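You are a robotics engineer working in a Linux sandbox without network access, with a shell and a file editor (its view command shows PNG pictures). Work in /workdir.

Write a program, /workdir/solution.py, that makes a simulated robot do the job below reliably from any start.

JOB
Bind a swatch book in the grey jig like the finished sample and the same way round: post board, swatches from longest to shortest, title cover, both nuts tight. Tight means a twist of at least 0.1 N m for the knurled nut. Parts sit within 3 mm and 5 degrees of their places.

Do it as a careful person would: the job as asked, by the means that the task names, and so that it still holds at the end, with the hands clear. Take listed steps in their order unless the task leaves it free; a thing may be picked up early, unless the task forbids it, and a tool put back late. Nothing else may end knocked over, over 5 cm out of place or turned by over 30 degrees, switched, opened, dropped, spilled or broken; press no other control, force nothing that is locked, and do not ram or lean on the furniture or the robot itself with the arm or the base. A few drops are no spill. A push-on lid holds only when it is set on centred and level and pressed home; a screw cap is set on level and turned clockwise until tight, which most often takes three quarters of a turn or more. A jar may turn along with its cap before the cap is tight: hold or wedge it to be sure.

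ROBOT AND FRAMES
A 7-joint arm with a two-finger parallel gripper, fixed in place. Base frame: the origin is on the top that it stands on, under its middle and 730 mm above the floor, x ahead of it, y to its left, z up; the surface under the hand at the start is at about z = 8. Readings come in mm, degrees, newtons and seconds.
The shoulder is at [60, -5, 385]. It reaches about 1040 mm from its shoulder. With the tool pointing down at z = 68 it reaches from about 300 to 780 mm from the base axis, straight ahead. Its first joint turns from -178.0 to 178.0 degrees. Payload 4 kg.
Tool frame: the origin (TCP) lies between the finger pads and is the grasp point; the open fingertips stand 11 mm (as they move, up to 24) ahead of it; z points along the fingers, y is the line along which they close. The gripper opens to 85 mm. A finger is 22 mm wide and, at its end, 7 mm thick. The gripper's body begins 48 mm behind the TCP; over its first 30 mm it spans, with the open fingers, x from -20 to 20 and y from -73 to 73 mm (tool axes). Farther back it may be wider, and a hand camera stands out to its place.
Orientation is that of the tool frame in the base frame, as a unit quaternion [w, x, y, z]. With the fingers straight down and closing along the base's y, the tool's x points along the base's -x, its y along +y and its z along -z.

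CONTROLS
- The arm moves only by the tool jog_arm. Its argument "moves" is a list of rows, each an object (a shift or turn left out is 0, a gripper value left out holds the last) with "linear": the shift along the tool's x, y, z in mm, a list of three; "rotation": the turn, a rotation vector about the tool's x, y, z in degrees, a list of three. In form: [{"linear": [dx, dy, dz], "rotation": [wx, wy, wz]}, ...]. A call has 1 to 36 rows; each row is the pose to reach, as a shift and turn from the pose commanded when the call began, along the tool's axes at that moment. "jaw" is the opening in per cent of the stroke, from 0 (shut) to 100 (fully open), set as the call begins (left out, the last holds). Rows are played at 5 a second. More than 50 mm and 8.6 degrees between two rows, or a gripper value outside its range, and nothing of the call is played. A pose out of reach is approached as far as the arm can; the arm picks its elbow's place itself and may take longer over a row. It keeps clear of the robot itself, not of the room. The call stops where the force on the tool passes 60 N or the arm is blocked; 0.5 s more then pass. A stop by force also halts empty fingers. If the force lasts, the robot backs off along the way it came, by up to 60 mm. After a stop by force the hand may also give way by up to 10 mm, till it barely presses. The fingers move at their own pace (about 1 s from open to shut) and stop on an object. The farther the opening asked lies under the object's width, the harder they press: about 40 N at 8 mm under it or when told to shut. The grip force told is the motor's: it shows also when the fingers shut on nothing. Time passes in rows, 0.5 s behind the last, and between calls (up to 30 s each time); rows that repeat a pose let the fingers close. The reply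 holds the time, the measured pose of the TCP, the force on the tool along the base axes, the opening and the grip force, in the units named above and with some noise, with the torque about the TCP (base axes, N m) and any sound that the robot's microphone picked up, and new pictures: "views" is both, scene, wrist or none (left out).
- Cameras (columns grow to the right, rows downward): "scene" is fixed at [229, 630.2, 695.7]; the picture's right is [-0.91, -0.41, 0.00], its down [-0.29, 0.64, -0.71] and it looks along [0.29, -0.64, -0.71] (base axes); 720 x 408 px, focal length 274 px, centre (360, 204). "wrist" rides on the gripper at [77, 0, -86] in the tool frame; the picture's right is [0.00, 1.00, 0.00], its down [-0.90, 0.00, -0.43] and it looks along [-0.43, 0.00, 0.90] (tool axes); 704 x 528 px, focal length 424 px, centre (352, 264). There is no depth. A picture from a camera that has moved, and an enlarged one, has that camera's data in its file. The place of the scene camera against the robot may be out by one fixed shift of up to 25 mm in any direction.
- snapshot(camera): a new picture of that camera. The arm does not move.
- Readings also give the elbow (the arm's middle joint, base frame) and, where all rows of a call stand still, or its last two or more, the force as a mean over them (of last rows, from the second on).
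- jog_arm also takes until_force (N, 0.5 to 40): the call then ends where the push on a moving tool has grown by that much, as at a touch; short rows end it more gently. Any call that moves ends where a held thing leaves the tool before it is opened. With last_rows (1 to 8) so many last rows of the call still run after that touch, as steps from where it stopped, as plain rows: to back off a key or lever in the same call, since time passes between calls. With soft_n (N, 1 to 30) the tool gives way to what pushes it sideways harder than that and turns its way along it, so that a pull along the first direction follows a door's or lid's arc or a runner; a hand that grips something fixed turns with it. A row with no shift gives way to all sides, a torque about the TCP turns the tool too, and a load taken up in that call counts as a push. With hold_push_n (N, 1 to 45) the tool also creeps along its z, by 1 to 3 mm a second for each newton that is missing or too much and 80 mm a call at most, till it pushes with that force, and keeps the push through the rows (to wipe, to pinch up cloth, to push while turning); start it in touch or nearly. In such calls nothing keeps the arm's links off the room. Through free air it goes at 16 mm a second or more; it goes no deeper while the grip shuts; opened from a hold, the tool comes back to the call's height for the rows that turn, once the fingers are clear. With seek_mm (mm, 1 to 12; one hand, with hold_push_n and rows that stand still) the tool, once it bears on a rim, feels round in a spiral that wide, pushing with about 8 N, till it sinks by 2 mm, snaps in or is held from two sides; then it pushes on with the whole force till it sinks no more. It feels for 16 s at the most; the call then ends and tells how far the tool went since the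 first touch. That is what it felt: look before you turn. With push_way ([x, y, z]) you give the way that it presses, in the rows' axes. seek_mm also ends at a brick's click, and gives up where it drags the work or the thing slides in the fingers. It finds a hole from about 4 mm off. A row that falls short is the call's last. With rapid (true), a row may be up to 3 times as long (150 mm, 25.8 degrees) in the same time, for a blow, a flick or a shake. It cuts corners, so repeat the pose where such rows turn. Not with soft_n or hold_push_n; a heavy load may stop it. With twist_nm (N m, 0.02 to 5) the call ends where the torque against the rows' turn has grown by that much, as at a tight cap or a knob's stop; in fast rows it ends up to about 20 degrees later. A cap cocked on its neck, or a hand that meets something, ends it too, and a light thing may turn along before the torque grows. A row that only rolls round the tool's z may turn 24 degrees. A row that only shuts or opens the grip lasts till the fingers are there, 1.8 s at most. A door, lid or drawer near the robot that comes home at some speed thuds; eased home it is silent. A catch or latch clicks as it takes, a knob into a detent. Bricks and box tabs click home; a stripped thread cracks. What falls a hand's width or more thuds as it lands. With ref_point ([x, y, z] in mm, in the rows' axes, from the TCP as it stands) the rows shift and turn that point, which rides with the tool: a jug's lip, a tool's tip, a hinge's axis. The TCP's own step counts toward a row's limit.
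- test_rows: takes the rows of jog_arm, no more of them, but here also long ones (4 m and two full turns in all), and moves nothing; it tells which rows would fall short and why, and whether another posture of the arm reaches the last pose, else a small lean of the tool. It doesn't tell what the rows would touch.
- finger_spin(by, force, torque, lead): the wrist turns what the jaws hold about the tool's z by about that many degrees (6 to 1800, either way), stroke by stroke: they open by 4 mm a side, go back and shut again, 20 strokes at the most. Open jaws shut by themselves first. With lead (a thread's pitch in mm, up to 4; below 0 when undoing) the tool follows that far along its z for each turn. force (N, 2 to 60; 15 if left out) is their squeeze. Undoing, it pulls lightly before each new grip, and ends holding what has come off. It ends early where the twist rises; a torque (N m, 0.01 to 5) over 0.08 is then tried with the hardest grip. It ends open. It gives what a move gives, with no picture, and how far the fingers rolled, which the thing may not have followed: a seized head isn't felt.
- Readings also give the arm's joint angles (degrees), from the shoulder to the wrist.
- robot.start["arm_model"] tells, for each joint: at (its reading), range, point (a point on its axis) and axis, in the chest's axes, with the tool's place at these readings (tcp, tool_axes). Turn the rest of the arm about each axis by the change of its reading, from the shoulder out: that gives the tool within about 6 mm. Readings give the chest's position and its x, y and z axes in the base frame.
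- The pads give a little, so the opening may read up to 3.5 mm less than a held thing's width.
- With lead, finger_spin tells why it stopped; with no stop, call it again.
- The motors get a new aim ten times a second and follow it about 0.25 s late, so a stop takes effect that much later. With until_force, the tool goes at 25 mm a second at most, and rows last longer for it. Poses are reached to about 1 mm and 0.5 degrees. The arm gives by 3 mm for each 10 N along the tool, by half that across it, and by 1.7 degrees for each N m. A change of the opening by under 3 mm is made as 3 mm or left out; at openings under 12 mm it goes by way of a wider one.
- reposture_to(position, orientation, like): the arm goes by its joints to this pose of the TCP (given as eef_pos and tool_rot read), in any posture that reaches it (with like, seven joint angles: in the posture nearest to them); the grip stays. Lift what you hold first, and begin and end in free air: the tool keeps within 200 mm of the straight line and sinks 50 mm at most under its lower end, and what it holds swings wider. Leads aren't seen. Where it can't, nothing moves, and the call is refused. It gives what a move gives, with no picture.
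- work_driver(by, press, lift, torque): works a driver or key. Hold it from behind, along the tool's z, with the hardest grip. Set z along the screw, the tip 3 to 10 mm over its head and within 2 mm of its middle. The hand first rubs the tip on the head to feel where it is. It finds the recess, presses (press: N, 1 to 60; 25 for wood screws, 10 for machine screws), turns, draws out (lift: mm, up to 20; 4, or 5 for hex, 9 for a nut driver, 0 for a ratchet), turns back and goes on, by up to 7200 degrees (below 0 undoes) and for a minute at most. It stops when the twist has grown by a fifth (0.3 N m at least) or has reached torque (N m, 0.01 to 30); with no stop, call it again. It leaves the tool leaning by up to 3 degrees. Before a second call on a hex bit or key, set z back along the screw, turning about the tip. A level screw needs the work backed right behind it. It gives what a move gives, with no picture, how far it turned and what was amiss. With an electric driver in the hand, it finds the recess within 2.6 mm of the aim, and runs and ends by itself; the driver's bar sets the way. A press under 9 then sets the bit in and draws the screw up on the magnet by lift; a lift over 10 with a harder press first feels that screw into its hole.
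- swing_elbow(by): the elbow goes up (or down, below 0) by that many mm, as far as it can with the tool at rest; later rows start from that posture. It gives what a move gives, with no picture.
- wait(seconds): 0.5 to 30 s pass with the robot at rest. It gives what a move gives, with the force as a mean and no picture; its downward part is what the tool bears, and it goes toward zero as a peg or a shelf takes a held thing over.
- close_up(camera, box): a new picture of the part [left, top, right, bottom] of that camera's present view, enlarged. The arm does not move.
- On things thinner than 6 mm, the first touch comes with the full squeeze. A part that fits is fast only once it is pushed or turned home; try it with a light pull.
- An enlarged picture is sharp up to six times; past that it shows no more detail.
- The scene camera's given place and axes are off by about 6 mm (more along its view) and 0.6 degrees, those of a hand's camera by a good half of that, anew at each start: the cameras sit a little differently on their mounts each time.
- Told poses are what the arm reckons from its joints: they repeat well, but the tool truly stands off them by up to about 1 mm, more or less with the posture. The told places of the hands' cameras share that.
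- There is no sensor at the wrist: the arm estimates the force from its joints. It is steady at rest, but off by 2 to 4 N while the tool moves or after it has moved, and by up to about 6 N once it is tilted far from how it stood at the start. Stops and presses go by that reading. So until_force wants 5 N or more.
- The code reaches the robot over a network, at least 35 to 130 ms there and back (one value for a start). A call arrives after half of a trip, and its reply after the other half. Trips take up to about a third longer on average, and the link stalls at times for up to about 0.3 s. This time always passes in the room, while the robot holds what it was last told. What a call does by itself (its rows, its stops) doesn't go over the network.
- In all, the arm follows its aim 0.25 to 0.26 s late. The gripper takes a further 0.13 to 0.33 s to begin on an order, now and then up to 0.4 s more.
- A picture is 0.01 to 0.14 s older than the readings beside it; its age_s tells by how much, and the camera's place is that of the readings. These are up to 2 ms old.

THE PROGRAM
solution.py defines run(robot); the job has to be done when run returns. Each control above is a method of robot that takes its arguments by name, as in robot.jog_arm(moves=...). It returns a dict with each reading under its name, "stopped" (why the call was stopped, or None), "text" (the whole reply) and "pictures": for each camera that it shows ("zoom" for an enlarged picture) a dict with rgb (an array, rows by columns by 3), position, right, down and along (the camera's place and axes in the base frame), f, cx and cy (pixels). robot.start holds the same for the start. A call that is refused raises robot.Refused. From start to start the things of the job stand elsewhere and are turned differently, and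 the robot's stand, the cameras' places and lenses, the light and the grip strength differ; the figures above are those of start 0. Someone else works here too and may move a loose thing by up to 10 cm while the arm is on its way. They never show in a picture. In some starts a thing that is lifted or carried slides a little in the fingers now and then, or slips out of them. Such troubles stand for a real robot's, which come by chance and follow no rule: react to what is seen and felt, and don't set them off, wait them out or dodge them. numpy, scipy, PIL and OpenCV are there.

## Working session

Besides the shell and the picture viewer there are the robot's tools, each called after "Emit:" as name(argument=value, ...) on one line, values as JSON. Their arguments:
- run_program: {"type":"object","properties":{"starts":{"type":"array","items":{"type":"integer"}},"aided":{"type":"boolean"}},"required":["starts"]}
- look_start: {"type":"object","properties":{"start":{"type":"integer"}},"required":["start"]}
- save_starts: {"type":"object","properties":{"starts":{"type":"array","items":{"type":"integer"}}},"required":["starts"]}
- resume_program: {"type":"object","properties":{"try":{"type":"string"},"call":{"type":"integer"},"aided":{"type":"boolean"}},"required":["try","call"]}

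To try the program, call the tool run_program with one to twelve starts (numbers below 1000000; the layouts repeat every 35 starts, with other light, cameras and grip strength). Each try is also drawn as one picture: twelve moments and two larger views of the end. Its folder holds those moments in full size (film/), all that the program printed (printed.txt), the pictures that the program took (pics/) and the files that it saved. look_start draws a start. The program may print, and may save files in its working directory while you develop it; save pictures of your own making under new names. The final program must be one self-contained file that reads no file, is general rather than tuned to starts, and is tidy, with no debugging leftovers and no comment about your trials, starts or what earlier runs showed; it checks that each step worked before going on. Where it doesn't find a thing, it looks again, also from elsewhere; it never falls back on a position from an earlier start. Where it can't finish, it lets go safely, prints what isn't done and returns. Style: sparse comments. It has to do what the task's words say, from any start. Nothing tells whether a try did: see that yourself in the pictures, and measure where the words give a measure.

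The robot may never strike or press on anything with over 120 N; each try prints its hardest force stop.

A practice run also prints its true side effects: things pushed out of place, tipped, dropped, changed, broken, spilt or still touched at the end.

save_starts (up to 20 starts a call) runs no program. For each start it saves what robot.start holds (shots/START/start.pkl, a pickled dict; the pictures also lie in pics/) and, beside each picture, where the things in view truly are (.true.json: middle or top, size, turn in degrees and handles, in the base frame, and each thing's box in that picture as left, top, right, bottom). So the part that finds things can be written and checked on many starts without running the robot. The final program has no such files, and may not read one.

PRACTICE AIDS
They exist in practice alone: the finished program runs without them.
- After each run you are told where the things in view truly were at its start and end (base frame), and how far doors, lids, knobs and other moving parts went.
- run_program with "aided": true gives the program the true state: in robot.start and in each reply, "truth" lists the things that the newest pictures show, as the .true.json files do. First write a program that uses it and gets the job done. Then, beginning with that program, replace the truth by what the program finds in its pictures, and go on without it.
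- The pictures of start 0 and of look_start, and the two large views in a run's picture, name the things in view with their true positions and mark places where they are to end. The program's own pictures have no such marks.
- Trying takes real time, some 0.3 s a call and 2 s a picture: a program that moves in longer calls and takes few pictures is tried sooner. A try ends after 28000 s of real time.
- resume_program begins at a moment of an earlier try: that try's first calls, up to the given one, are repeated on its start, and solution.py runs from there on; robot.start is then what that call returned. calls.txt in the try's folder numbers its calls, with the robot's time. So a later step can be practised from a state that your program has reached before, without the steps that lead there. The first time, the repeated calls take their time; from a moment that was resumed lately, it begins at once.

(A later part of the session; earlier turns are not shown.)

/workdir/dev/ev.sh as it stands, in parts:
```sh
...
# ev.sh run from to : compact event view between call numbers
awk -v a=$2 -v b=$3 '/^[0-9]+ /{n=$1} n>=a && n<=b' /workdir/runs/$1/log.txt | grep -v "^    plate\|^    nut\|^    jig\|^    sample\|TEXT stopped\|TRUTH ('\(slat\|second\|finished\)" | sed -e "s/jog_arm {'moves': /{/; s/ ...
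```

Emit:
run_program(starts=[33,66,67,68,69,70,71,72,73,74,75,76], aided=true)

```text
start 33: the program ran to its end; ended at 894 s after 260 calls; force stops 0; side effects: none; picture: runs/026_start33/film.png
truly, at the start (base frame, mm): post board middle [519.0, -154.0, 31.0], turned -106.0 degrees; paper swatch middle [274.0, -201.0, 10.0], turned -171.0 degrees; paper swatch middle [730.0, -43.0, 10.0], turned 173.0 degrees; paper swatch middle [247.0, -35.0, 10.0], turned -171.0 degrees; paper swatch middle [711.0, -210.0, 10.0], turned 173.0 degrees; paper swatch middle [288.0, -284.0, 10.0], turned -171.0 degrees; paper swatch middle [739.0, 40.0, 10.0], turned 173.0 degrees; paper swatch middle [720.0, -127.0, 10.0], turned 173.0 degrees; title cover middle [261.0, -118.0, 10.0], turned -171.0 degrees; knurled nut middle [827.0, -154.0, 6.0], turned 32.0 degrees; knurled nut middle [424.0, -207.0, 6.0], turned -146.0 degrees; finished sample middle [515.0, -328.0, 37.0], turned -177.0 degrees; slat rest middle [530.0, 20.0, 4.0], turned -180.0 degrees; slat rest middle [725.0, -85.0, 4.0], turned 173.0 degrees; slat rest middle [267.0, -160.0, 4.0], turned -171.0 degrees
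truly, at the end (base frame, mm): post board middle [530.0, -160.0, 31.0], turned 180.0 degrees; paper swatch middle [535.0, -160.0, 13.0], turned 180.0 degrees; paper swatch middle [540.0, -161.0, 18.0], turned 180.0 degrees; paper swatch middle [545.0, -160.0, 22.0], turned 179.0 degrees; paper swatch middle [549.0, -160.0, 27.0], turned 180.0 degrees; paper swatch middle [555.0, -161.0, 31.0], turned 180.0 degrees; paper swatch middle [559.0, -160.0, 36.0], turned 179.0 degrees; paper swatch middle [565.0, -160.0, 40.0], turned 179.0 degrees; title cover middle [570.0, -160.0, 44.0], turned 179.0 degrees; knurled nut middle [601.0, -175.0, 51.0], turned 8.0 degrees; knurled nut middle [539.0, -175.0, 51.0], turned 148.0 degrees; finished sample middle [515.0, -328.0, 37.0], turned -177.0 degrees; slat rest middle [530.0, 20.0, 4.0], turned -180.0 degrees; slat rest middle [725.0, -85.0, 4.0], turned 173.0 degrees; slat rest middle [267.0, -160.0, 4.0], turned -171.0 degrees
The swatch book is bound and both nuts are tight.

start 66: the program ran to its end; ended at 1113 s after 382 calls; force stops 0; side effects: none; picture: runs/026_start66/film.png
truly, at the start (base frame, mm): post board middle [575.0, 346.0, 31.0], turned 3.0 degrees; paper swatch middle [280.0, 142.0, 10.0], turned 169.0 degrees; paper swatch middle [741.0, 159.0, 10.0], turned 179.0 degrees; paper swatch middle [312.0, 307.0, 10.0], turned 169.0 degrees; paper swatch middle [738.0, -9.0, 10.0], turned 179.0 degrees; paper swatch middle [264.0, 60.0, 10.0], turned 169.0 degrees; paper swatch middle [742.0, 243.0, 10.0], turned 179.0 degrees; paper swatch middle [740.0, 75.0, 10.0], turned 179.0 degrees; title cover middle [296.0, 225.0, 10.0], turned 169.0 degrees; knurled nut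 middle [435.0, 324.0, 6.0], turned -66.0 degrees; knurled nut middle [418.0, 95.0, 6.0], turned -47.0 degrees; slat rest middle [530.0, 320.0, 4.0], turned 180.0 degrees; slat rest middle [288.0, 184.0, 4.0], turned 169.0 degrees
truly, at the end (base frame, mm): post board middle [530.0, 140.0, 31.0], turned 180.0 degrees; paper swatch middle [535.0, 140.0, 13.0], turned 180.0 degrees; paper swatch middle [540.0, 140.0, 18.0], turned 180.0 degrees; paper swatch middle [545.0, 140.0, 22.0], turned 180.0 degrees; paper swatch middle [551.0, 140.0, 27.0], turned 179.0 degrees; paper swatch middle [556.0, 140.0, 31.0], turned 179.0 degrees; paper swatch middle [561.0, 140.0, 36.0], turned 180.0 degrees; paper swatch middle [566.0, 140.0, 40.0], turned 180.0 degrees; title cover middle [571.0, 140.0, 44.0], turned 180.0 degrees; knurled nut middle [539.0, 125.0, 51.0], turned -108.0 degrees; knurled nut middle [601.0, 125.0, 51.0], turned -108.0 degrees; finished sample middle [522.0, -37.0, 37.0], turned 145.0 degrees; slat rest middle [531.0, 322.0, 4.0], turned -178.0 degrees; slat rest middle [741.0, 123.0, 4.0], turned 179.0 degrees; slat rest middle [288.0, 183.0, 4.0], turned 169.0 degrees
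truly, parts that move: second left window handle turns from 0 (shut) to 90 (open) degrees: 0 at the start, 0 to 0 on the way, 0 at the end; second left window sash turns from 0 (shut) to 80 (open) degrees: 0 at the start, 0 to 0 on the way, 0 at the end
solution.py:954: UserWarning: Gimbal lock detected. Setting third angle to zero since it is not possible to uniquely determine all angles.
  fits = [NutFit(frame((x, y, level + NUT_R), turn("z", yaw) @ turn("y", 90)), [view], ON_SIDE, 2.5, solids)
The swatch book is bound and both nuts are tight.

start 67: the program ran to its end; ended at 1071 s after 335 calls; force stops 0; side effects: none; picture: runs/026_start67/film.png
truly, at the start (base frame, mm): post board middle [533.0, 299.0, 31.0], turned 17.0 degrees; paper swatch middle [283.0, 139.0, 10.0], turned 166.0 degrees; paper swatch middle [730.0, 246.0, 10.0], turned 178.0 degrees; paper swatch middle [325.0, 302.0, 10.0], turned 166.0 degrees; paper swatch middle [724.0, 78.0, 10.0], turned 178.0 degrees; paper swatch middle [263.0, 57.0, 10.0], turned 166.0 degrees; paper swatch middle [733.0, 330.0, 10.0], turned 178.0 degrees; paper swatch middle [727.0, 162.0, 10.0], turned 178.0 degrees; title cover middle [304.0, 220.0, 10.0], turned 166.0 degrees; knurled nut middle [825.0, 391.0, 6.0], turned 41.0 degrees; knurled nut middle [638.0, 386.0, 6.0], turned 152.0 degrees; second left window handle middle [285.0, -229.0, 447.0], turned to 0.0 degrees (shut 0.0, open 90.0); finished sample middle [575.0, -61.0, 37.0], turned -165.0 degrees; second left window sash middle [539.0, -303.0, 585.0], turned to 0.0 degrees (shut 0.0, open 80.0)
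truly, at the end (base frame, mm): post board middle [530.0, 140.0, 31.0], turned 180.0 degrees; paper swatch middle [535.0, 140.0, 13.0], turned 180.0 degrees; paper swatch middle [541.0, 139.0, 18.0], turned -180.0 degrees; paper swatch middle [546.0, 140.0, 22.0], turned -180.0 degrees; paper swatch middle [550.0, 140.0, 27.0], turned -180.0 degrees; paper swatch middle [556.0, 140.0, 31.0], turned 180.0 degrees; paper swatch middle [560.0, 140.0, 36.0], turned 179.0 degrees; paper swatch middle [565.0, 140.0, 40.0], turned 179.0 degrees; title cover middle [571.0, 140.0, 44.0], turned 179.0 degrees; knurled nut middle [539.0, 125.0, 51.0], turned 37.0 degrees; knurled nut middle [601.0, 125.0, 51.0], turned 119.0 degrees; finished sample middle [575.0, -61.0, 37.0], turned -165.0 degrees; slat rest middle [518.0, 303.0, 4.0], turned 163.0 degrees; slat rest middle [728.0, 198.0, 4.0], turned 178.0 degrees; slat rest middle [294.0, 180.0, 4.0], turned 166.0 degrees
truly, parts that move: second left window handle turns from 0 (shut) to 90 (open) degrees: 0 at the start, 0 to 0 on the way, 0 at the end; second left window sash turns from 0 (shut) to 80 (open) degrees: 0 at the start, 0 to 0 on the way, 0 at the end
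The swatch book is bound and both nuts are tight.

start 68: the program ran to its end; ended at 964 s after 309 calls; force stops 0; side effects: none; picture: runs/026_start68/film.png
truly, at the start (base frame, mm): post board middle [519.0, -154.0, 31.0], turned -106.0 degrees; paper swatch middle [274.0, -201.0, 10.0], turned -171.0 degrees; paper swatch middle [730.0, -43.0, 10.0], turned 173.0 degrees; paper swatch middle [247.0, -35.0, 10.0], turned -171.0 degrees; paper swatch middle [711.0, -210.0, 10.0], turned 173.0 degrees; paper swatch middle [288.0, -284.0, 10.0], turned -171.0 degrees; paper swatch middle [739.0, 40.0, 10.0], turned 173.0 degrees; paper swatch middle [720.0, -127.0, 10.0], turned 173.0 degrees; title cover middle [261.0, -118.0, 10.0], turned -171.0 degrees; knurled nut middle [827.0, -154.0, 6.0], turned 32.0 degrees; knurled nut middle [424.0, -207.0, 6.0], turned -146.0 degrees; second left window handle middle [285.0, -529.0, 447.0], turned to 0.0 degrees (shut 0.0, open 90.0); slat rest middle [267.0, -160.0, 4.0], turned -171.0 degrees; finished sample middle [515.0, -328.0, 37.0], turned -177.0 degrees
truly, at the end (base frame, mm): post board middle [530.0, -160.0, 31.0], turned 180.0 degrees; paper swatch middle [535.0, -160.0, 13.0], turned 180.0 degrees; paper swatch middle [540.0, -160.0, 18.0], turned 180.0 degrees; paper swatch middle [545.0, -160.0, 22.0], turned 180.0 degrees; paper swatch middle [550.0, -160.0, 27.0], turned 180.0 degrees; paper swatch middle [556.0, -160.0, 31.0], turned 179.0 degrees; paper swatch middle [560.0, -161.0, 36.0], turned 180.0 degrees; paper swatch middle [565.0, -160.0, 40.0], turned 180.0 degrees; title cover middle [570.0, -160.0, 44.0], turned 179.0 degrees; knurled nut middle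 [601.0, -175.0, 51.0], turned 1.0 degrees; knurled nut middle [539.0, -175.0, 51.0], turned -146.0 degrees; finished sample middle [515.0, -328.0, 37.0], turned -177.0 degrees; slat rest middle [530.0, 20.0, 4.0], turned -180.0 degrees; slat rest middle [726.0, -85.0, 4.0], turned 173.0 degrees; slat rest middle [267.0, -160.0, 4.0], turned -171.0 degrees
truly, parts that move: second left window handle turns from 0 (shut) to 90 (open) degrees: 0 at the start, 0 to 0 on the way, 0 at the end
The swatch book is bound and both nuts are tight.

start 69: the program ran to its end; ended at 1270 s after 452 calls; force stops 0; side effects: none; picture: runs/026_start69/film.png
truly, at the start (base frame, mm): post board middle [553.0, 247.0, 31.0], turned -57.0 degrees; paper swatch middle [238.0, 100.0, 10.0], turned 167.0 degrees; paper swatch middle [713.0, 242.0, 10.0], turned 175.0 degrees; paper swatch middle [275.0, 264.0, 10.0], turned 167.0 degrees; paper swatch middle [697.0, 75.0, 10.0], turned 175.0 degrees; paper swatch middle [220.0, 18.0, 10.0], turned 167.0 degrees; paper swatch middle [721.0, 325.0, 10.0], turned 175.0 degrees; paper swatch middle [705.0, 158.0, 10.0], turned 175.0 degrees; title cover middle [257.0, 182.0, 10.0], turned 167.0 degrees; knurled nut middle [366.0, 173.0, 6.0], turned -4.0 degrees; knurled nut middle [419.0, 232.0, 6.0], turned 34.0 degrees; finished sample middle [446.0, -61.0, 37.0], turned 165.0 degrees; second left window handle middle [235.0, -229.0, 447.0], turned to 0.0 degrees (shut 0.0, open 90.0); slat rest middle [709.0, 200.0, 4.0], turned 175.0 degrees; second left window sash middle [489.0, -303.0, 585.0], turned to 0.0 degrees (shut 0.0, open 80.0); slat rest middle [247.0, 141.0, 4.0], turned 167.0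 degrees
truly, at the end (base frame, mm): post board middle [480.0, 140.0, 31.0], turned 180.0 degrees; paper swatch middle [485.0, 140.0, 13.0], turned 180.0 degrees; paper swatch middle [491.0, 141.0, 18.0], turned 180.0 degrees; paper swatch middle [496.0, 141.0, 22.0], turned 180.0 degrees; paper swatch middle [501.0, 140.0, 27.0], turned 179.0 degrees; paper swatch middle [505.0, 140.0, 31.0], turned 179.0 degrees; paper swatch middle [510.0, 140.0, 36.0], turned 179.0 degrees; paper swatch middle [516.0, 140.0, 40.0], turned 180.0 degrees; title cover middle [521.0, 140.0, 44.0], turned 180.0 degrees; knurled nut middle [551.0, 125.0, 51.0], turned -3.0 degrees; knurled nut middle [489.0, 125.0, 51.0], turned -167.0 degrees; finished sample middle [446.0, -61.0, 37.0], turned 165.0 degrees; slat rest middle [487.0, 336.0, 4.0], turned 168.0 degrees; slat rest middle [710.0, 204.0, 4.0], turned 175.0 degrees; slat rest middle [226.0, 145.0, 4.0], turned 175.0 degrees
truly, parts that move: second left window handle turns from 0 (shut) to 90 (open) degrees: 0 at the start, 0 to 0 on the way, 0 at the end; second left window sash turns from 0 (shut) to 80 (open) degrees: 0 at the start, 0 to 0 on the way, 0 at the end
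The swatch book is bound and both nuts are tight.

start 70: the program ran to its end; ended at 1106 s after 382 calls; force stops 0; side effects: none; picture: runs/026_start70/film.png
truly, at the start (base frame, mm): post board middle [552.0, 199.0, 30.0], turned 36.0 degrees; paper swatch middle [272.0, 31.0, 10.0], turned -175.0 degrees; paper swatch middle [755.0, 125.0, 10.0], turned 177.0 degrees; paper swatch middle [258.0, 199.0, 10.0], turned -175.0 degrees; paper swatch middle [747.0, -43.0, 10.0], turned 177.0 degrees; paper swatch middle [280.0, -53.0, 10.0], turned -175.0 degrees; paper swatch middle [759.0, 209.0, 10.0], turned 177.0 degrees; paper swatch middle [751.0, 41.0, 10.0], turned 177.0 degrees; title cover middle [265.0, 115.0, 10.0], turned -175.0 degrees; knurled nut middle [842.0, 277.0, 6.0], turned 6.0 degrees; knurled nut middle [426.0, 139.0, 6.0], turned -161.0 degrees; slat rest middle [513.0, 227.0, 4.0], turned 179.0 degrees; slat rest middle [269.0, 73.0, 4.0], turned -175.0 degrees
truly, at the end (base frame, mm): post board middle [530.0, 40.0, 31.0], turned 180.0 degrees; paper swatch middle [535.0, 40.0, 13.0], turned 180.0 degrees; paper swatch middle [540.0, 40.0, 18.0], turned 180.0 degrees; paper swatch middle [546.0, 40.0, 22.0], turned 180.0 degrees; paper swatch middle [551.0, 40.0, 27.0], turned -180.0 degrees; paper swatch middle [556.0, 40.0, 31.0], turned -180.0 degrees; paper swatch middle [561.0, 40.0, 36.0], turned 180.0 degrees; paper swatch middle [565.0, 40.0, 40.0], turned -180.0 degrees; title cover middle [570.0, 40.0, 44.0], turned -180.0 degrees; knurled nut middle [539.0, 25.0, 51.0], turned -45.0 degrees; knurled nut middle [601.0, 25.0, 51.0], turned 165.0 degrees; finished sample middle [485.0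, -157.0, 37.0], turned 156.0 degrees; slat rest middle [514.0, 228.0, 4.0], turned 179.0 degrees; slat rest middle [755.0, 77.0, 4.0], turned 177.0 degrees; slat rest middle [269.0, 73.0, 4.0], turned -175.0 degrees
truly, parts that move: second left window handle turns from 0 (shut) to 90 (open) degrees: 0 at the start, 0 to 0 on the way, 0 at the end
The swatch book is bound and both nuts are tight.

start 71: the program ran to its end; ended at 1009 s after 342 calls; force stops 0; side effects: none; picture: runs/026_start71/film.png
truly, at the start (base frame, mm): post board middle [526.0, 297.0, 31.0], turned -20.0 degrees; paper swatch middle [315.0, 115.0, 10.0], turned -171.0 degrees; paper swatch middle [769.0, 232.0, 10.0], turned 168.0 degrees; paper swatch middle [287.0, 280.0, 10.0], turned -171.0 degrees; paper swatch middle [734.0, 68.0, 10.0], turned 168.0 degrees; paper swatch middle [329.0, 32.0, 10.0], turned -171.0 degrees; paper swatch middle [786.0, 314.0, 10.0], turned 168.0 degrees; paper swatch middle [751.0, 150.0, 10.0], turned 168.0 degrees; title cover middle [301.0, 198.0, 10.0], turned -171.0 degrees; knurled nut middle [650.0, -107.0, 6.0], turned 72.0 degrees; knurled nut middle [279.0, 359.0, 6.0], turned -96.0 degrees; finished sample middle [517.0, -36.0, 37.0], turned 171.0 degrees; second left window handle middle [285.0, -229.0, 447.0], turned to 0.0 degrees (shut 0.0, open 90.0); slat rest middle [760.0, 191.0, 4.0], turned 168.0 degrees; second left window sash middle [539.0, -303.0, 585.0], turned to 0.0 degrees (shut 0.0, open 80.0); slat rest middle [308.0, 156.0, 4.0], turned -171.0 degrees
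truly, at the end (base frame, mm): post board middle [530.0, 140.0, 31.0], turned 180.0 degrees; paper swatch middle [535.0, 140.0, 13.0], turned 180.0 degrees; paper swatch middle [539.0, 140.0, 18.0], turned 180.0 degrees; paper swatch middle [545.0, 140.0, 22.0], turned 180.0 degrees; paper swatch middle [549.0, 139.0, 27.0], turned 180.0 degrees; paper swatch middle [555.0, 140.0, 31.0], turned 179.0 degrees; paper swatch middle [560.0, 140.0, 36.0], turned 180.0 degrees; paper swatch middle [565.0, 140.0, 40.0], turned 180.0 degrees; title cover middle [570.0, 139.0, 44.0], turned 180.0 degrees; knurled nut middle [601.0, 125.0, 51.0], turned 136.0 degrees; knurled nut middle [539.0, 125.0, 51.0], turned -151.0 degrees; finished sample middle [517.0, -36.0, 37.0], turned 171.0 degrees; slat rest middle [572.0, 331.0, 4.0], turned 173.0 degrees; slat rest middle [760.0, 191.0, 4.0], turned 168.0 degrees; slat rest middle [308.0, 157.0, 4.0], turned -171.0 degrees
truly, parts that move: second left window handle turns from 0 (shut) to 90 (open) degrees: 0 at the start, 0 to 0 on the way, 0 at the end; second left window sash turns from 0 (shut) to 80 (open) degrees: 0 at the start, 0 to 0 on the way, 0 at the end
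The swatch book is bound and both nuts are tight.

start 72: the program ran to its end; ended at 1388 s after 682 calls; force stops 0; side effects: none; picture: runs/026_start72/film.png
truly, at the start (base frame, mm): post board middle [545.0, 303.0, 31.0], turned 145.0 degrees; paper swatch middle [307.0, 115.0, 10.0], turned -162.0 degrees; paper swatch middle [736.0, 248.0, 10.0], turned 180.0 degrees; paper swatch middle [255.0, 275.0, 10.0], turned -162.0 degrees; paper swatch middle [735.0, 80.0, 10.0], turned 180.0 degrees; paper swatch middle [333.0, 35.0, 10.0], turned -162.0 degrees; paper swatch middle [736.0, 332.0, 10.0], turned 180.0 degrees; paper swatch middle [736.0, 164.0, 10.0], turned 180.0 degrees; title cover middle [281.0, 195.0, 10.0], turned -162.0 degrees; knurled nut middle [332.0, 381.0, 6.0], turned 112.0 degrees; knurled nut middle [553.0, 76.0, 6.0], turned -84.0 degrees; slat rest middle [529.0, 322.0, 4.0], turned 175.0 degrees; slat rest middle [736.0, 206.0, 4.0], turned 180.0 degrees; slat rest middle [294.0, 155.0, 4.0], turned -162.0 degrees
truly, at the end (base frame, mm): post board middle [530.0, 140.0, 31.0], turned -180.0 degrees; paper swatch middle [535.0, 140.0, 13.0], turned -180.0 degrees; paper swatch middle [541.0, 140.0, 18.0], turned -180.0 degrees; paper swatch middle [546.0, 139.0, 22.0], turned -180.0 degrees; paper swatch middle [551.0, 139.0, 27.0], turned -180.0 degrees; paper swatch middle [556.0, 140.0, 31.0], turned -180.0 degrees; paper swatch middle [561.0, 139.0, 36.0], turned -179.0 degrees; paper swatch middle [528.0, 182.0, 22.0], turned -179.0 degrees; title cover middle [281.0, 195.0, 10.0], turned -162.0 degrees; knurled nut middle [332.0, 381.0, 6.0], turned 112.0 degrees; knurled nut middle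 [553.0, 76.0, 6.0], turned -84.0 degrees; slat rest middle [529.0, 322.0, 4.0], turned 175.0 degrees; slat rest middle [294.0, 155.0, 4.0], turned -162.0 degrees; finished sample middle [536.0, -16.0, 37.0], turned 167.0 degrees; slat rest middle [736.0, 206.0, 4.0], turned 180.0 degrees
truly, parts that move: second left window sash turns from 0 (shut) to 80 (open) degrees: 0 at the start, 0 to 0 on the way, 0 at the end
Stopped because the red swatch cannot be reached. Not done: red swatch, title cover, nut, nut.

start 73: the program ran to its end; ended at 879 s after 280 calls; force stops 0; side effects: none; picture: runs/026_start73/film.png
truly, at the start (base frame, mm): post board middle [499.0, 169.0, 31.0], turned -94.0 degrees; paper swatch middle [301.0, 128.0, 10.0], turned 171.0 degrees; paper swatch middle [777.0, 148.0, 10.0], turned 170.0 degrees; paper swatch middle [328.0, 294.0, 10.0], turned 171.0 degrees; paper swatch middle [748.0, -18.0, 10.0], turned 170.0 degrees; paper swatch middle [287.0, 45.0, 10.0], turned 171.0 degrees; paper swatch middle [792.0, 230.0, 10.0], turned 170.0 degrees; paper swatch middle [763.0, 65.0, 10.0], turned 170.0 degrees; title cover middle [315.0, 211.0, 10.0], turned 171.0 degrees; knurled nut middle [654.0, 114.0, 6.0], turned 163.0 degrees; knurled nut middle [608.0, 81.0, 6.0], turned -171.0 degrees; finished sample middle [530.0, -52.0, 37.0], turned -165.0 degrees; second left window sash middle [539.0, -303.0, 585.0], turned to 0.0 degrees (shut 0.0, open 80.0); slat rest middle [770.0, 106.0, 4.0], turned 170.0 degrees
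truly, at the end (base frame, mm): post board middle [530.0, 140.0, 31.0], turned 180.0 degrees; paper swatch middle [535.0, 140.0, 13.0], turned 180.0 degrees; paper swatch middle [540.0, 140.0, 18.0], turned 180.0 degrees; paper swatch middle [546.0, 140.0, 22.0], turned 180.0 degrees; paper swatch middle [551.0, 140.0, 27.0], turned 180.0 degrees; paper swatch middle [556.0, 140.0, 31.0], turned 180.0 degrees; paper swatch middle [561.0, 139.0, 36.0], turned 180.0 degrees; paper swatch middle [565.0, 140.0, 40.0], turned 180.0 degrees; title cover middle [571.0, 140.0, 44.0], turned 180.0 degrees; knurled nut middle [539.0, 125.0, 51.0], turned 150.0 degrees; knurled nut middle [601.0, 125.0, 51.0], turned 113.0 degrees; finished sample middle [530.0, -52.0, 37.0], turned -165.0 degrees; slat rest middle [530.0, 320.0, 4.0], turned -180.0 degrees; slat rest middle [770.0, 106.0, 4.0], turned 170.0 degrees; slat rest middle [308.0, 170.0, 4.0], turned 171.0 degrees
truly, parts that move: second left window sash turns from 0 (shut) to 80 (open) degrees: 0 at the start, 0 to 0 on the way, 0 at the end
The swatch book is bound and both nuts are tight.

start 74: the program ran to its end; ended at 1394 s after 464 calls; force stops 0; side effects: none; picture: runs/026_start74/film.png
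truly, at the start (base frame, mm): post board middle [512.0, 288.0, 31.0], turned 165.0 degrees; paper swatch middle [331.0, 107.0, 10.0], turned -178.0 degrees; paper swatch middle [728.0, 171.0, 10.0], turned 180.0 degrees; paper swatch middle [326.0, 275.0, 10.0], turned -178.0 degrees; paper swatch middle [728.0, 3.0, 10.0], turned 180.0 degrees; paper swatch middle [333.0, 23.0, 10.0], turned -178.0 degrees; paper swatch middle [729.0, 255.0, 10.0], turned 180.0 degrees; paper swatch middle [728.0, 87.0, 10.0], turned 180.0 degrees; title cover middle [328.0, 191.0, 10.0], turned -178.0 degrees; knurled nut middle [835.0, 192.0, 6.0], turned 52.0 degrees; knurled nut middle [510.0, 80.0, 6.0], turned 122.0 degrees; slat rest middle [512.0, 288.0, 4.0], turned 165.0 degrees; slat rest middle [329.0, 149.0, 4.0], turned -178.0 degrees
truly, at the end (base frame, mm): post board middle [530.0, 140.0, 31.0], turned 180.0 degrees; paper swatch middle [535.0, 140.0, 13.0], turned 180.0 degrees; paper swatch middle [540.0, 140.0, 18.0], turned 180.0 degrees; paper swatch middle [545.0, 140.0, 22.0], turned 180.0 degrees; paper swatch middle [550.0, 140.0, 27.0], turned 180.0 degrees; paper swatch middle [555.0, 140.0, 31.0], turned -180.0 degrees; paper swatch middle [560.0, 140.0, 36.0], turned -179.0 degrees; paper swatch middle [565.0, 140.0, 40.0], turned -179.0 degrees; title cover middle [570.0, 140.0, 44.0], turned 179.0 degrees; knurled nut middle [539.0, 125.0, 51.0], turned 30.0 degrees; knurled nut middle [601.0, 125.0, 51.0], turned 17.0 degrees; finished sample middle [522.0, -43.0, 37.0], turned -175.0 degrees; slat rest middle [728.0, 129.0, 4.0], turned 180.0 degrees; slat rest middle [509.0, 318.0, 4.0], turned -178.0 degrees; slat rest middle [321.0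, 149.0, 4.0], turned -176.0 degrees
truly, parts that move: second left window sash turns from 0 (shut) to 80 (open) degrees: 0 at the start, 0 to 0 on the way, 0 at the end
The swatch book is bound and both nuts are tight.

start 75: the program ran to its end; ended at 983 s after 303 calls; force stops 0; side effects: none; picture: runs/026_start75/film.png
truly, at the start (base frame, mm): post board middle [605.0, 268.0, 31.0], turned -60.0 degrees; paper swatch middle [272.0, 154.0, 10.0], turned -169.0 degrees; paper swatch middle [777.0, 157.0, 10.0], turned -174.0 degrees; paper swatch middle [240.0, 319.0, 10.0], turned -169.0 degrees; paper swatch middle [794.0, -10.0, 10.0], turned -174.0 degrees; paper swatch middle [287.0, 72.0, 10.0], turned -169.0 degrees; paper swatch middle [769.0, 241.0, 10.0], turned -174.0 degrees; paper swatch middle [785.0, 73.0, 10.0], turned -174.0 degrees; title cover middle [256.0, 237.0, 10.0], turned -169.0 degrees; knurled nut middle [513.0, 191.0, 6.0], turned -18.0 degrees; knurled nut middle [473.0, 214.0, 6.0], turned -98.0 degrees; finished sample middle [498.0, -31.0, 37.0], turned -151.0 degrees; slat rest middle [530.0, 320.0, 4.0], turned 180.0 degrees; slat rest middle [781.0, 115.0, 4.0], turned -174.0 degrees; slat rest middle [264.0, 196.0, 4.0], turned -169.0 degrees
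truly, at the end (base frame, mm): post board middle [530.0, 140.0, 31.0], turned 180.0 degrees; paper swatch middle [534.0, 140.0, 13.0], turned 180.0 degrees; paper swatch middle [539.0, 140.0, 18.0], turned 180.0 degrees; paper swatch middle [544.0, 140.0, 22.0], turned 179.0 degrees; paper swatch middle [549.0, 140.0, 27.0], turned 180.0 degrees; paper swatch middle [554.0, 140.0, 31.0], turned 179.0 degrees; paper swatch middle [560.0, 140.0, 36.0], turned 180.0 degrees; paper swatch middle [565.0, 140.0, 40.0], turned 179.0 degrees; title cover middle [570.0, 140.0, 44.0], turned 179.0 degrees; knurled nut middle [601.0, 125.0, 51.0], turned -164.0 degrees; knurled nut middle [539.0, 125.0, 51.0], turned -127.0 degrees; finished sample middle [498.0, -31.0, 37.0], turned -151.0 degrees; slat rest middle [530.0, 320.0, 4.0], turned 180.0 degrees; slat rest middle [781.0, 115.0, 4.0], turned -174.0 degrees; slat rest middle [264.0, 196.0, 4.0], turned -169.0 degrees
truly, parts that move: second left window sash turns from 0 (shut) to 80 (open) degrees: 0 at the start, 0 to 0 on the way, 0 at the end
The swatch book is bound and both nuts are tight.

start 76: the program ran to its end; ended at 1045 s after 373 calls; force stops 0; side effects: none; picture: runs/026_start76/film.png
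truly, at the start (base frame, mm): post board middle [606.0, 171.0, 30.0], turned 114.0 degrees; paper swatch middle [313.0, 70.0, 10.0], turned 170.0 degrees; paper swatch middle [783.0, 103.0, 10.0], turned -179.0 degrees; paper swatch middle [341.0, 235.0, 10.0], turned 170.0 degrees; paper swatch middle [788.0, -65.0, 10.0], turned -179.0 degrees; paper swatch middle [298.0, -13.0, 10.0], turned 170.0 degrees; paper swatch middle [781.0, 187.0, 10.0], turned -179.0 degrees; paper swatch middle [786.0, 19.0, 10.0], turned -179.0 degrees; title cover middle [327.0, 153.0, 10.0], turned 170.0 degrees; knurled nut middle [583.0, -34.0, 6.0], turned 53.0 degrees; knurled nut middle [473.0, 137.0, 6.0], turned -115.0 degrees; slat rest middle [530.0, 220.0, 4.0], turned 180.0 degrees; slat rest middle [320.0, 111.0, 4.0], turned 170.0 degrees; finished sample middle [508.0, -135.0, 37.0], turned 176.0 degrees; slat rest middle [784.0, 61.0, 4.0], turned -179.0 degrees
truly, at the end (base frame, mm): post board middle [530.0, 40.0, 31.0], turned 180.0 degrees; paper swatch middle [535.0, 40.0, 13.0], turned 180.0 degrees; paper swatch middle [540.0, 39.0, 18.0], turned 180.0 degrees; paper swatch middle [546.0, 40.0, 22.0], turned 180.0 degrees; paper swatch middle [551.0, 40.0, 27.0], turned 179.0 degrees; paper swatch middle [555.0, 40.0, 31.0], turned 179.0 degrees; paper swatch middle [561.0, 40.0, 36.0], turned 179.0 degrees; paper swatch middle [566.0, 40.0, 40.0], turned 180.0 degrees; title cover middle [570.0, 39.0, 44.0], turned 180.0 degrees; knurled nut middle [539.0, 25.0, 51.0], turned 35.0 degrees; knurled nut middle [601.0, 25.0, 51.0], turned -153.0 degrees; finished sample middle [508.0, -135.0, 37.0], turned 176.0 degrees; slat rest middle [530.0,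 220.0, 4.0], turned 180.0 degrees; slat rest middle [320.0, 115.0, 4.0], turned 170.0 degrees; slat rest middle [785.0, 61.0, 4.0], turned -179.0 degrees
The swatch book is bound and both nuts are tight.
```

```bash
cd /workdir; grep -n "INJECTED\|TROUBLE\|## drag" runs/026_start72/log.txt | cut -c1-200 | head -70
```

```text
166:## TROUBLE ('post board',) the arm stopped: INJECTED the held thing left the tool
269:## TROUBLE ('purple swatch',) the arm stopped: INJECTED the held thing left the tool
419:## TROUBLE ('green swatch',) the arm stopped: INJECTED the held thing left the tool
503:## TROUBLE ('yellow swatch',) the arm stopped: stopped in row 7: the held thing left the tool; the commanded pose is now the measured one
531:## TROUBLE ('yellow swatch',) the arm stopped: INJECTED the held thing left the tool
557:## TROUBLE ('yellow swatch',) the fingers missed the yellow swatch
569:## drag [729.3  108.24  37.54 180.     0.     9.6 ] [ -0. -20.   0.]
657:## TROUBLE ('orange swatch',) the arm stopped: INJECTED the held thing left the tool
751:## TROUBLE ('pink swatch',) the arm stopped: INJECTED the held thing left the tool
817:## TROUBLE ('red swatch',) the arm stopped: INJECTED the held thing left the tool
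855:## drag [553.2  169.08  66.72 180.     0.    19.5 ] [-15.53  57.96   0.  ]
884:## drag [553.19 179.54  52.8  180.     0.    -9.43] [ 0. 25.  0.]
911:## drag [552.59 179.34  52.67 180.     0.    -9.42] [ 0. 25.  0.]
933:## drag [552.38 179.14  52.71 180.     0.    -9.44] [ 0. 25.  0.]
956:## drag [551.89 179.48  52.33 180.     0.    -9.38] [ 0. 25.  0.]
978:## drag [551.65 179.36  52.75 180.     0.    -9.38] [ 0. 25.  0.]
993:## TROUBLE ('red swatch',) the red swatch cannot be reached
1002:## drag [551.6  179.34  52.47 180.     0.    -9.38] [ 0. 25.  0.]
1024:## drag [550.87 179.16  52.77 180.     0.    -9.37] [ 0. 25.  0.]
1048:## drag [550.51 179.04  52.52 180.     0.    -9.37] [ 0. 25.  0.]
1071:## drag [549.8  178.92  52.64 180.     0.    -9.36] [ 0. 25.  0.]
1094:## drag [549.7  179.15  52.4  180.     0.    -9.33] [ 0. 25.  0.]
1117:## drag [549.   178.87  52.39 180.     0.    -9.33] [ 0. 25.  0.]
1137:## TROUBLE ('red swatch',) the red swatch cannot be reached
1146:## drag [548.36 178.93  52.73 180.     0.    -9.3 ] [ 0. 25.  0.]
1169:## drag [547.69 179.37  52.49 180.     0.    -9.23] [ 0. 25.  0.]
1191:## drag [547.28 179.35  52.7  180.     0.    -9.22] [ 0. 25.  0.]
1213:## drag [547.51 179.54  52.49 180.     0.    -9.21] [ 0. 25.  0.]
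1235:## drag [547.47 179.47  52.32 180.     0.    -9.21] [ 0. 25.  0.]
1259:## drag [546.71 179.31  52.54 180.     0.    -9.2 ] [ 0. 25.  0.]
1274:## TROUBLE ('red swatch',) the red swatch cannot be reached
1283:## drag [546.52 179.42  52.59 180.     0.    -9.18] [ 0. 25.  0.]
1307:## drag [546.18 179.58  52.36 180.     0.    -9.15] [ 0. 25.  0.]
1331:## drag [545.67 179.3   52.54 180.     0.    -9.16] [ 0. 25.  0.]
1353:## drag [545.24 179.43  52.69 180.     0.    -9.13] [ 0. 25.  0.]
1379:## drag [545.02 179.55  52.61 180.     0.    -9.11] [ 0. 25.  0.]
1404:## drag [544.09 179.28  52.59 180.     0.    -9.1 ] [ 0. 25.  0.]
1425:## TROUBLE ('red swatch',) the red swatch cannot be reached
1434:## drag [543.51 179.55  52.51 180.     0.    -9.05] [ 0. 25.  0.]
1457:## drag [542.95 179.21  52.52 180.     0.    -9.06] [ 0. 25.  0.]
1479:## drag [542.18 179.42  52.5  180.     0.    -9.01] [ 0. 25.  0.]
1502:## drag [542.14 179.6   52.6  180.     0.    -8.99] [ 0. 25.  0.]
1525:## drag [541.33 179.31  52.47 180.     0.    -8.98] [ 0. 25.  0.]
1549:## drag [541.04 179.49  52.79 180.     0.    -8.95] [ 0. 25.  0.]
1565:## TROUBLE ('red swatch',) the red swatch cannot be reached
1574:## drag [540.36 179.51  52.72 180.     0.    -8.92] [ 0. 25.  0.]
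1597:## drag [539.84 179.44  52.36 180.     0.    -8.91] [ 0. 25.  0.]
1621:## drag [539.58 179.49  52.63 180.     0.    -8.89] [ 0. 25.  0.]
1645:## drag [539.19 179.52  52.42 180.     0.    -8.88] [ 0. 25.  0.]
1669:## drag [538.64 179.64  52.26 180.     0.    -8.84] [ 0. 25.  0.]
1692:## drag [538.26 179.43  52.5  180.     0.    -8.85] [ 0. 25.  0.]
1708:## TROUBLE ('red swatch',) the red swatch cannot be reached
1717:## drag [538.24 179.29  52.35 180.     0.    -8.86] [ 0. 25.  0.]
1740:## drag [537.34 179.3   52.56 180.     0.    -8.82] [ 0. 25.  0.]
1763:## drag [536.95 179.54  52.46 180.     0.    -8.78] [ 0. 25.  0.]
1785:## drag [536.19 179.19  52.6  180.     0.    -8.79] [ 0. 25.  0.]
1807:## drag [535.48 179.19  52.54 180.     0.    -8.76] [ 0. 25.  0.]
1827:## drag [534.91 179.39  52.73 180.     0.    -8.71] [ 0. 25.  0.]
1842:## TROUBLE ('red swatch',) the red swatch cannot be reached
1850:## drag [534.35 179.5   52.47 180.     0.    -8.68] [ 0. 25.  0.]
1871:## drag [534.05 179.64  52.51 180.     0.    -8.65] [ 0. 25.  0.]
1891:## drag [533.37 179.54  52.58 180.     0.    -8.63] [ 0. 25.  0.]
1914:## drag [533.11 179.35  52.34 180.     0.    -8.64] [ 0. 25.  0.]
1936:## drag [532.69 179.71  52.18 180.     0.    -8.59] [ 0. 25.  0.]
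1956:## drag [532.32 179.72  52.48 180.     0.    -8.57] [ 0. 25.  0.]
1972:## TROUBLE ('red swatch',) the red swatch cannot be reached
1980:## drag [532.01 179.74  52.13 180.     0.    -8.56] [ 0. 25.  0.]
2002:## drag [531.35 180.13  52.22 180.     0.    21.51] [ 0. 25.  0.]
2026:## drag [530.14 178.69  52.93 180.     0.    -8.59] [-15.53  57.96   0.  ]
2053:## drag [529.63 179.44  52.57 180.     0.    -8.49] [-15.53  57.96   0.  ]
```

View /workdir/runs/026_start72/film.png

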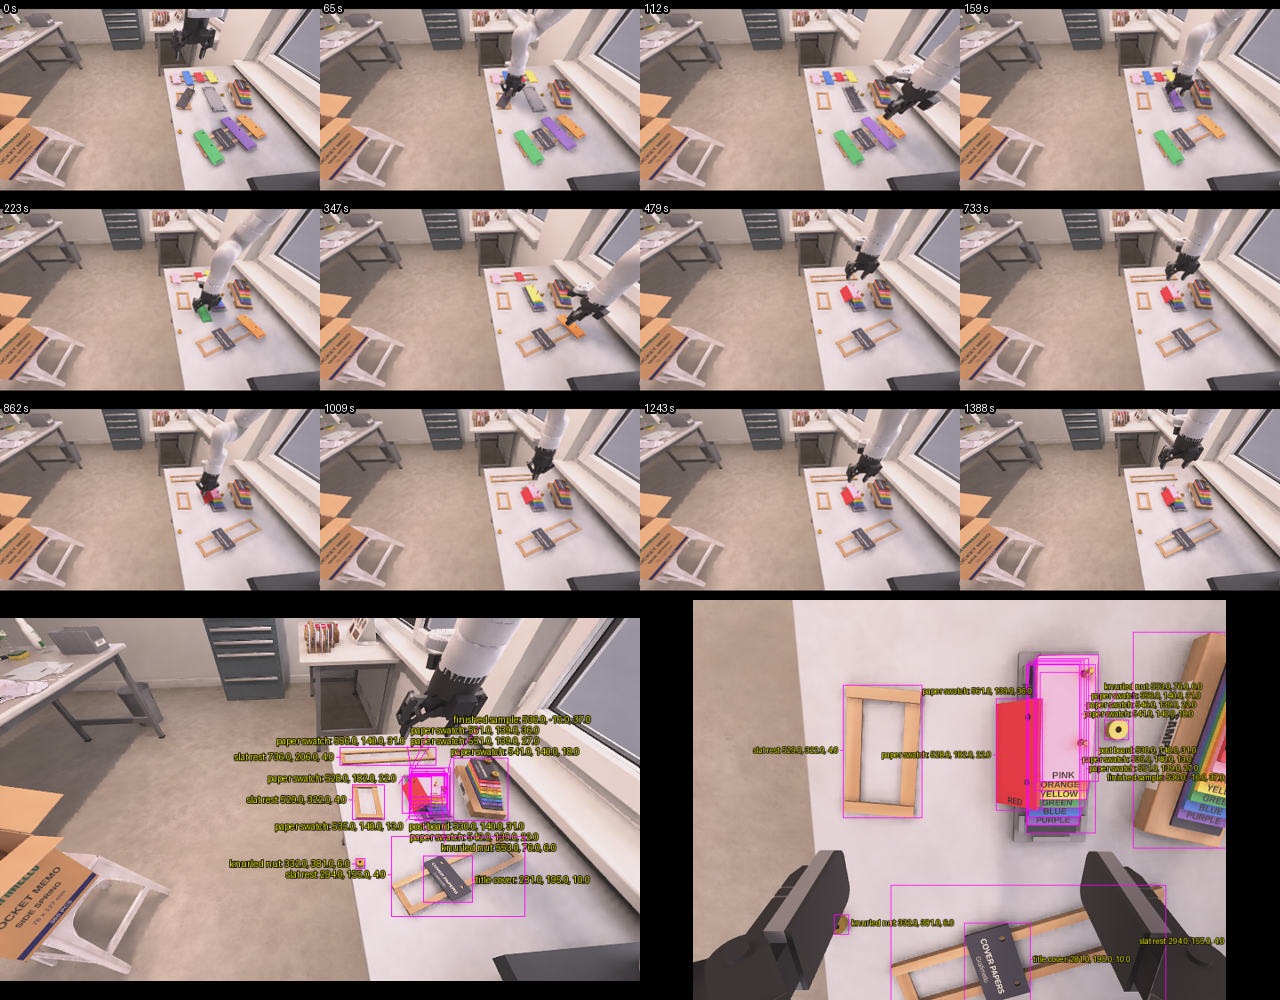

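```bash
cd /workdir; sed -n 815,935p runs/026_start72/log.txt | grep -v "^    plate\|^    nut\|^    jig\|^    sample\|TEXT stopped\|TRUTH ('\(slat\|second\|finished\)" | sed -e "s/jog_arm {'moves': /{/; s/'views': 'wrist'/V/; s/; the commanded pose.*//; s/ q \[[^]]*\]//" | cut -c1-220
```

```text
237 {3, 'jaw': 70.4} t 447.1 [557.1, 155.7, 94.9] F [2.2, -1.0, 2.0] M [0.21, 0.45, 0.01] w 60.0 0.0 
238 {3, 'jaw': 56.9} t 448.8 [557.2, 155.6, 94.9] F [2.1, -1.0, 2.1] M [0.24, 0.44, 0.01] w 48.0 0.1 
## TROUBLE ('red swatch',) the arm stopped: INJECTED the held thing left the tool
239 {3} t 449.9 [555.1, 155.8, 115.6] F [3.2, -1.3, -0.5] M [0.21, 0.49, -0.17] w 48.0 0.1 
240 {1} t 450.7 [554.9, 155.8, 135.0] F [4.3, -1.9, 0.9] M [0.33, 0.63, -0.11] w 48.0 0.1 
241 {6, 'jaw': 100.0, V} t 452.5 [536.8, 155.7, 230.1] F [3.8, -0.4, 0.8] M [-0.02, 0.5, -0.12] w 85.2 0.1 
      TRUTH ('paper swatch', (104.0, 54.0, 4.0)) ([553.0, 176.0, 25.0], -180.0, 63, [0.0, 50.0])
## grip red swatch [-15.16   0.    19.59 180.   -12.     0.  ] 49.3
242 {5, 'jaw': 77.5, V} t 458.0 [531.1, 171.7, 173.4] F [3.4, -1.8, 0.8] M [0.07, 0.43, 0.14] w 66.0 0.0 
## hover red swatch [558.17 173.25  24.95 -63.05   0.02   0.31] 0.94
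## grip red swatch [-11.84   0.    19.5  180.   -20.     0.  ] 62.8
## drag [553.2  169.08  66.72 180.     0.    19.5 ] [-15.53  57.96   0.  ]
243 {8, 'jaw': 0.0} t 461.1 [552.8, 169.3, 173.4] F [2.7, -2.4, 2.0] M [0.41, 0.35, -0.07] w 0.0 18.0 
244 {2} t 462.1 [553.3, 168.8, 98.2] F [2.0, -0.5, 2.0] M [0.06, 0.43, 0.02] w 0.0 17.6 
245 {23, 'until_force': 6.0} t 465.9 [553.3, 169.1, 73.2] F [4.0, -1.4, 1.0] M [0.23, 0.63, -0.06] w 0.0 18.1 stopped in row 16: the force on the tool changed by as much as was asked
246 {19, 'hold_push_n': 8.0, 'push_way': [0.0, 0.0, 1.0]} t 470.4 [538.0, 226.9, 41.6] F [3.8, -2.3, 2.3] M [0.43, 0.49, 0.08] w 0.0 17.4 
247 {1} t 471.1 [536.7, 226.6, 72.0] F [2.1, -0.1, 0.4] M [0.1, 0.53, -0.12] w 0.0 17.7 
248 {3} t 472.4 [537.3, 226.8, 135.2] F [1.8, -0.5, -0.5] M [0.0, 0.26, -0.08] w 0.0 17.8 
249 {7, 'jaw': 100.0, V} t 474.4 [522.5, 230.7, 230.1] F [3.9, -1.2, 0.5] M [0.23, 0.69, 0.04] w 85.2 0.1 
      TRUTH ('paper swatch', (104.0, 54.0, 4.0)) ([553.0, 182.0, 22.0], -180.0, 51, [0.0, 45.0])
## grip red swatch [-13.78   0.    19.49 180.    -8.     0.  ] 58.9
250 {6, 'jaw': 77.5, V} t 479.0 [531.7, 180.7, 165.5] F [3.5, -0.4, 2.4] M [-0.05, 0.6, 0.16] w 66.0 0.2 
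## hover red swatch [558.18 179.81  21.61 -51.04   0.07   0.01] 0.94
## grip red swatch [-13.78   0.    19.49 180.    -8.     0.  ] 59.2
## drag [553.19 179.54  52.8  180.     0.    -9.43] [ 0. 25.  0.]
251 {6, 'jaw': 0.0} t 482.0 [553.1, 179.3, 164.9] F [4.0, -0.6, 0.8] M [0.06, 0.64, -0.1] w 0.0 17.7 
252 {3} t 483.2 [553.4, 180.0, 85.6] F [3.4, -1.2, 2.7] M [0.22, 0.41, 0.05] w 0.0 18.0 
253 {23, 'until_force': 6.0} t 487.3 [553.8, 181.1, 58.2] F [2.4, 1.5, 2.0] M [-0.01, 0.32, -0.05] w 0.0 17.6 stopped in row 18: the force on the tool changed by as much as was asked
254 {8, 'hold_push_n': 8.0, 'push_way': [0.0, 0.0, 1.0]} t 489.5 [553.3, 204.6, 38.5] F [1.9, -0.7, 0.7] M [0.0, 0.28, 0.01] w 0.0 17.3 
255 {1} t 490.3 [552.9, 204.4, 69.3] F [1.3, -0.8, -0.5] M [0.13, 0.3, -0.1] w 0.0 17.7 
256 {3} t 491.5 [552.9, 204.7, 136.0] F [1.7, -0.1, 1.6] M [0.01, 0.25, -0.24] w 0.0 17.8 
257 {6, 'jaw': 100.0, V} t 493.3 [537.6, 204.9, 230.9] F [2.7, -1.2, 1.8] M [0.13, 0.46, -0.03] w 85.2 0.0 
      TRUTH ('post board', (174.0, 54.0, 46.0)) ([530.0, 140.0, 31.0], 180.0, 0, [8.0, 54.0])
      TRUTH ('paper swatch', (134.0, 54.0, 4.0)) ([551.0, 140.0, 27.0], 180.0, 0, [24.0, 29.0])
      TRUTH ('paper swatch', (124.0, 54.0, 4.0)) ([556.0, 140.0, 31.0], 179.0, 0, [29.0, 33.0])
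      TRUTH ('paper swatch', (114.0, 54.0, 4.0)) ([560.0, 139.0, 36.0], -180.0, 0, [33.0, 38.0])
      TRUTH ('paper swatch', (104.0, 54.0, 4.0)) ([552.0, 182.0, 22.0], -180.0, 50, [0.0, 44.0])
## grip red swatch [-13.78   0.    19.49 180.    -8.     0.  ] 58.6
258 {5, 'jaw': 77.5, V} t 496.0 [530.9, 180.3, 165.2] F [3.0, -1.6, 1.5] M [0.17, 0.47, 0.02] w 66.5 0.1 
## hover red swatch [557.58 179.69  21.49 -50.4    0.06  -0.01] 0.95
## grip red swatch [ -7.78   0.    19.49 180.    -8.     0.  ] 58.7
## drag [552.59 179.34  52.67 180.     0.    -9.42] [ 0. 25.  0.]
259 {6, 'jaw': 0.0} t 498.8 [552.3, 179.0, 165.8] F [1.8, -1.2, 1.5] M [-0.03, 0.34, -0.03] w 0.0 14.9 
260 {3} t 500.0 [552.4, 179.3, 85.3] F [1.9, -1.6, 2.2] M [0.14, 0.33, 0.12] w 0.0 14.7 
261 {23, 'until_force': 6.0} t 504.3 [552.9, 181.9, 57.3] F [2.1, 0.5, 0.9] M [0.27, 0.38, -0.07] w 0.0 15.0 stopped in row 19: the force on the tool changed by as much as was asked
262 {8, 'hold_push_n': 8.0, 'push_way': [0.0, 0.0, 1.0]} t 506.6 [552.5, 204.6, 44.1] F [2.4, -2.7, 2.6] M [0.4, 0.21, 0.08] w 0.0 14.9 
263 {1} t 507.4 [552.1, 204.6, 74.3] F [2.0, -0.2, 2.3] M [0.16, 0.34, -0.11] w 0.0 15.1 
264 {3} t 508.6 [552.2, 204.6, 136.0] F [2.1, -0.5, 1.1] M [0.08, 0.47, -0.19] w 0.0 15.0 
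265 {6, 'jaw': 100.0, V} t 510.4 [537.4, 205.3, 230.5] F [4.8, -3.3, 1.2] M [0.28, 0.71, 0.13] w 85.2 0.1 
## grip red swatch [-13.78   0.    19.49 180.    -8.     0.  ] 58.8
266 {5, 'jaw': 77.5, V} t 513.0 [529.9, 179.9, 165.3] F [3.4, -0.8, 0.3] M [0.12, 0.54, 0.06] w 66.5 0.1 
## hover red swatch [557.38 179.46  21.53 -50.69   0.01   0.02] 0.94
## grip red swatch [ -7.78   0.    19.49 180.    -8.     0.  ] 59.1
## drag [552.38 179.14  52.71 180.     0.    -9.44] [ 0. 25.  0.]
267 {6, 'jaw': 0.0} t 516.0 [552.5, 179.5, 164.9] F [1.3, -1.2, 0.6] M [-0.02, 0.16, -0.01] w 0.0 16.3 
268 {3} t 517.2 [552.3, 180.1, 84.5] F [1.8, -0.6, 2.6] M [0.04, 0.34, -0.1] w 0.0 15.4 
```

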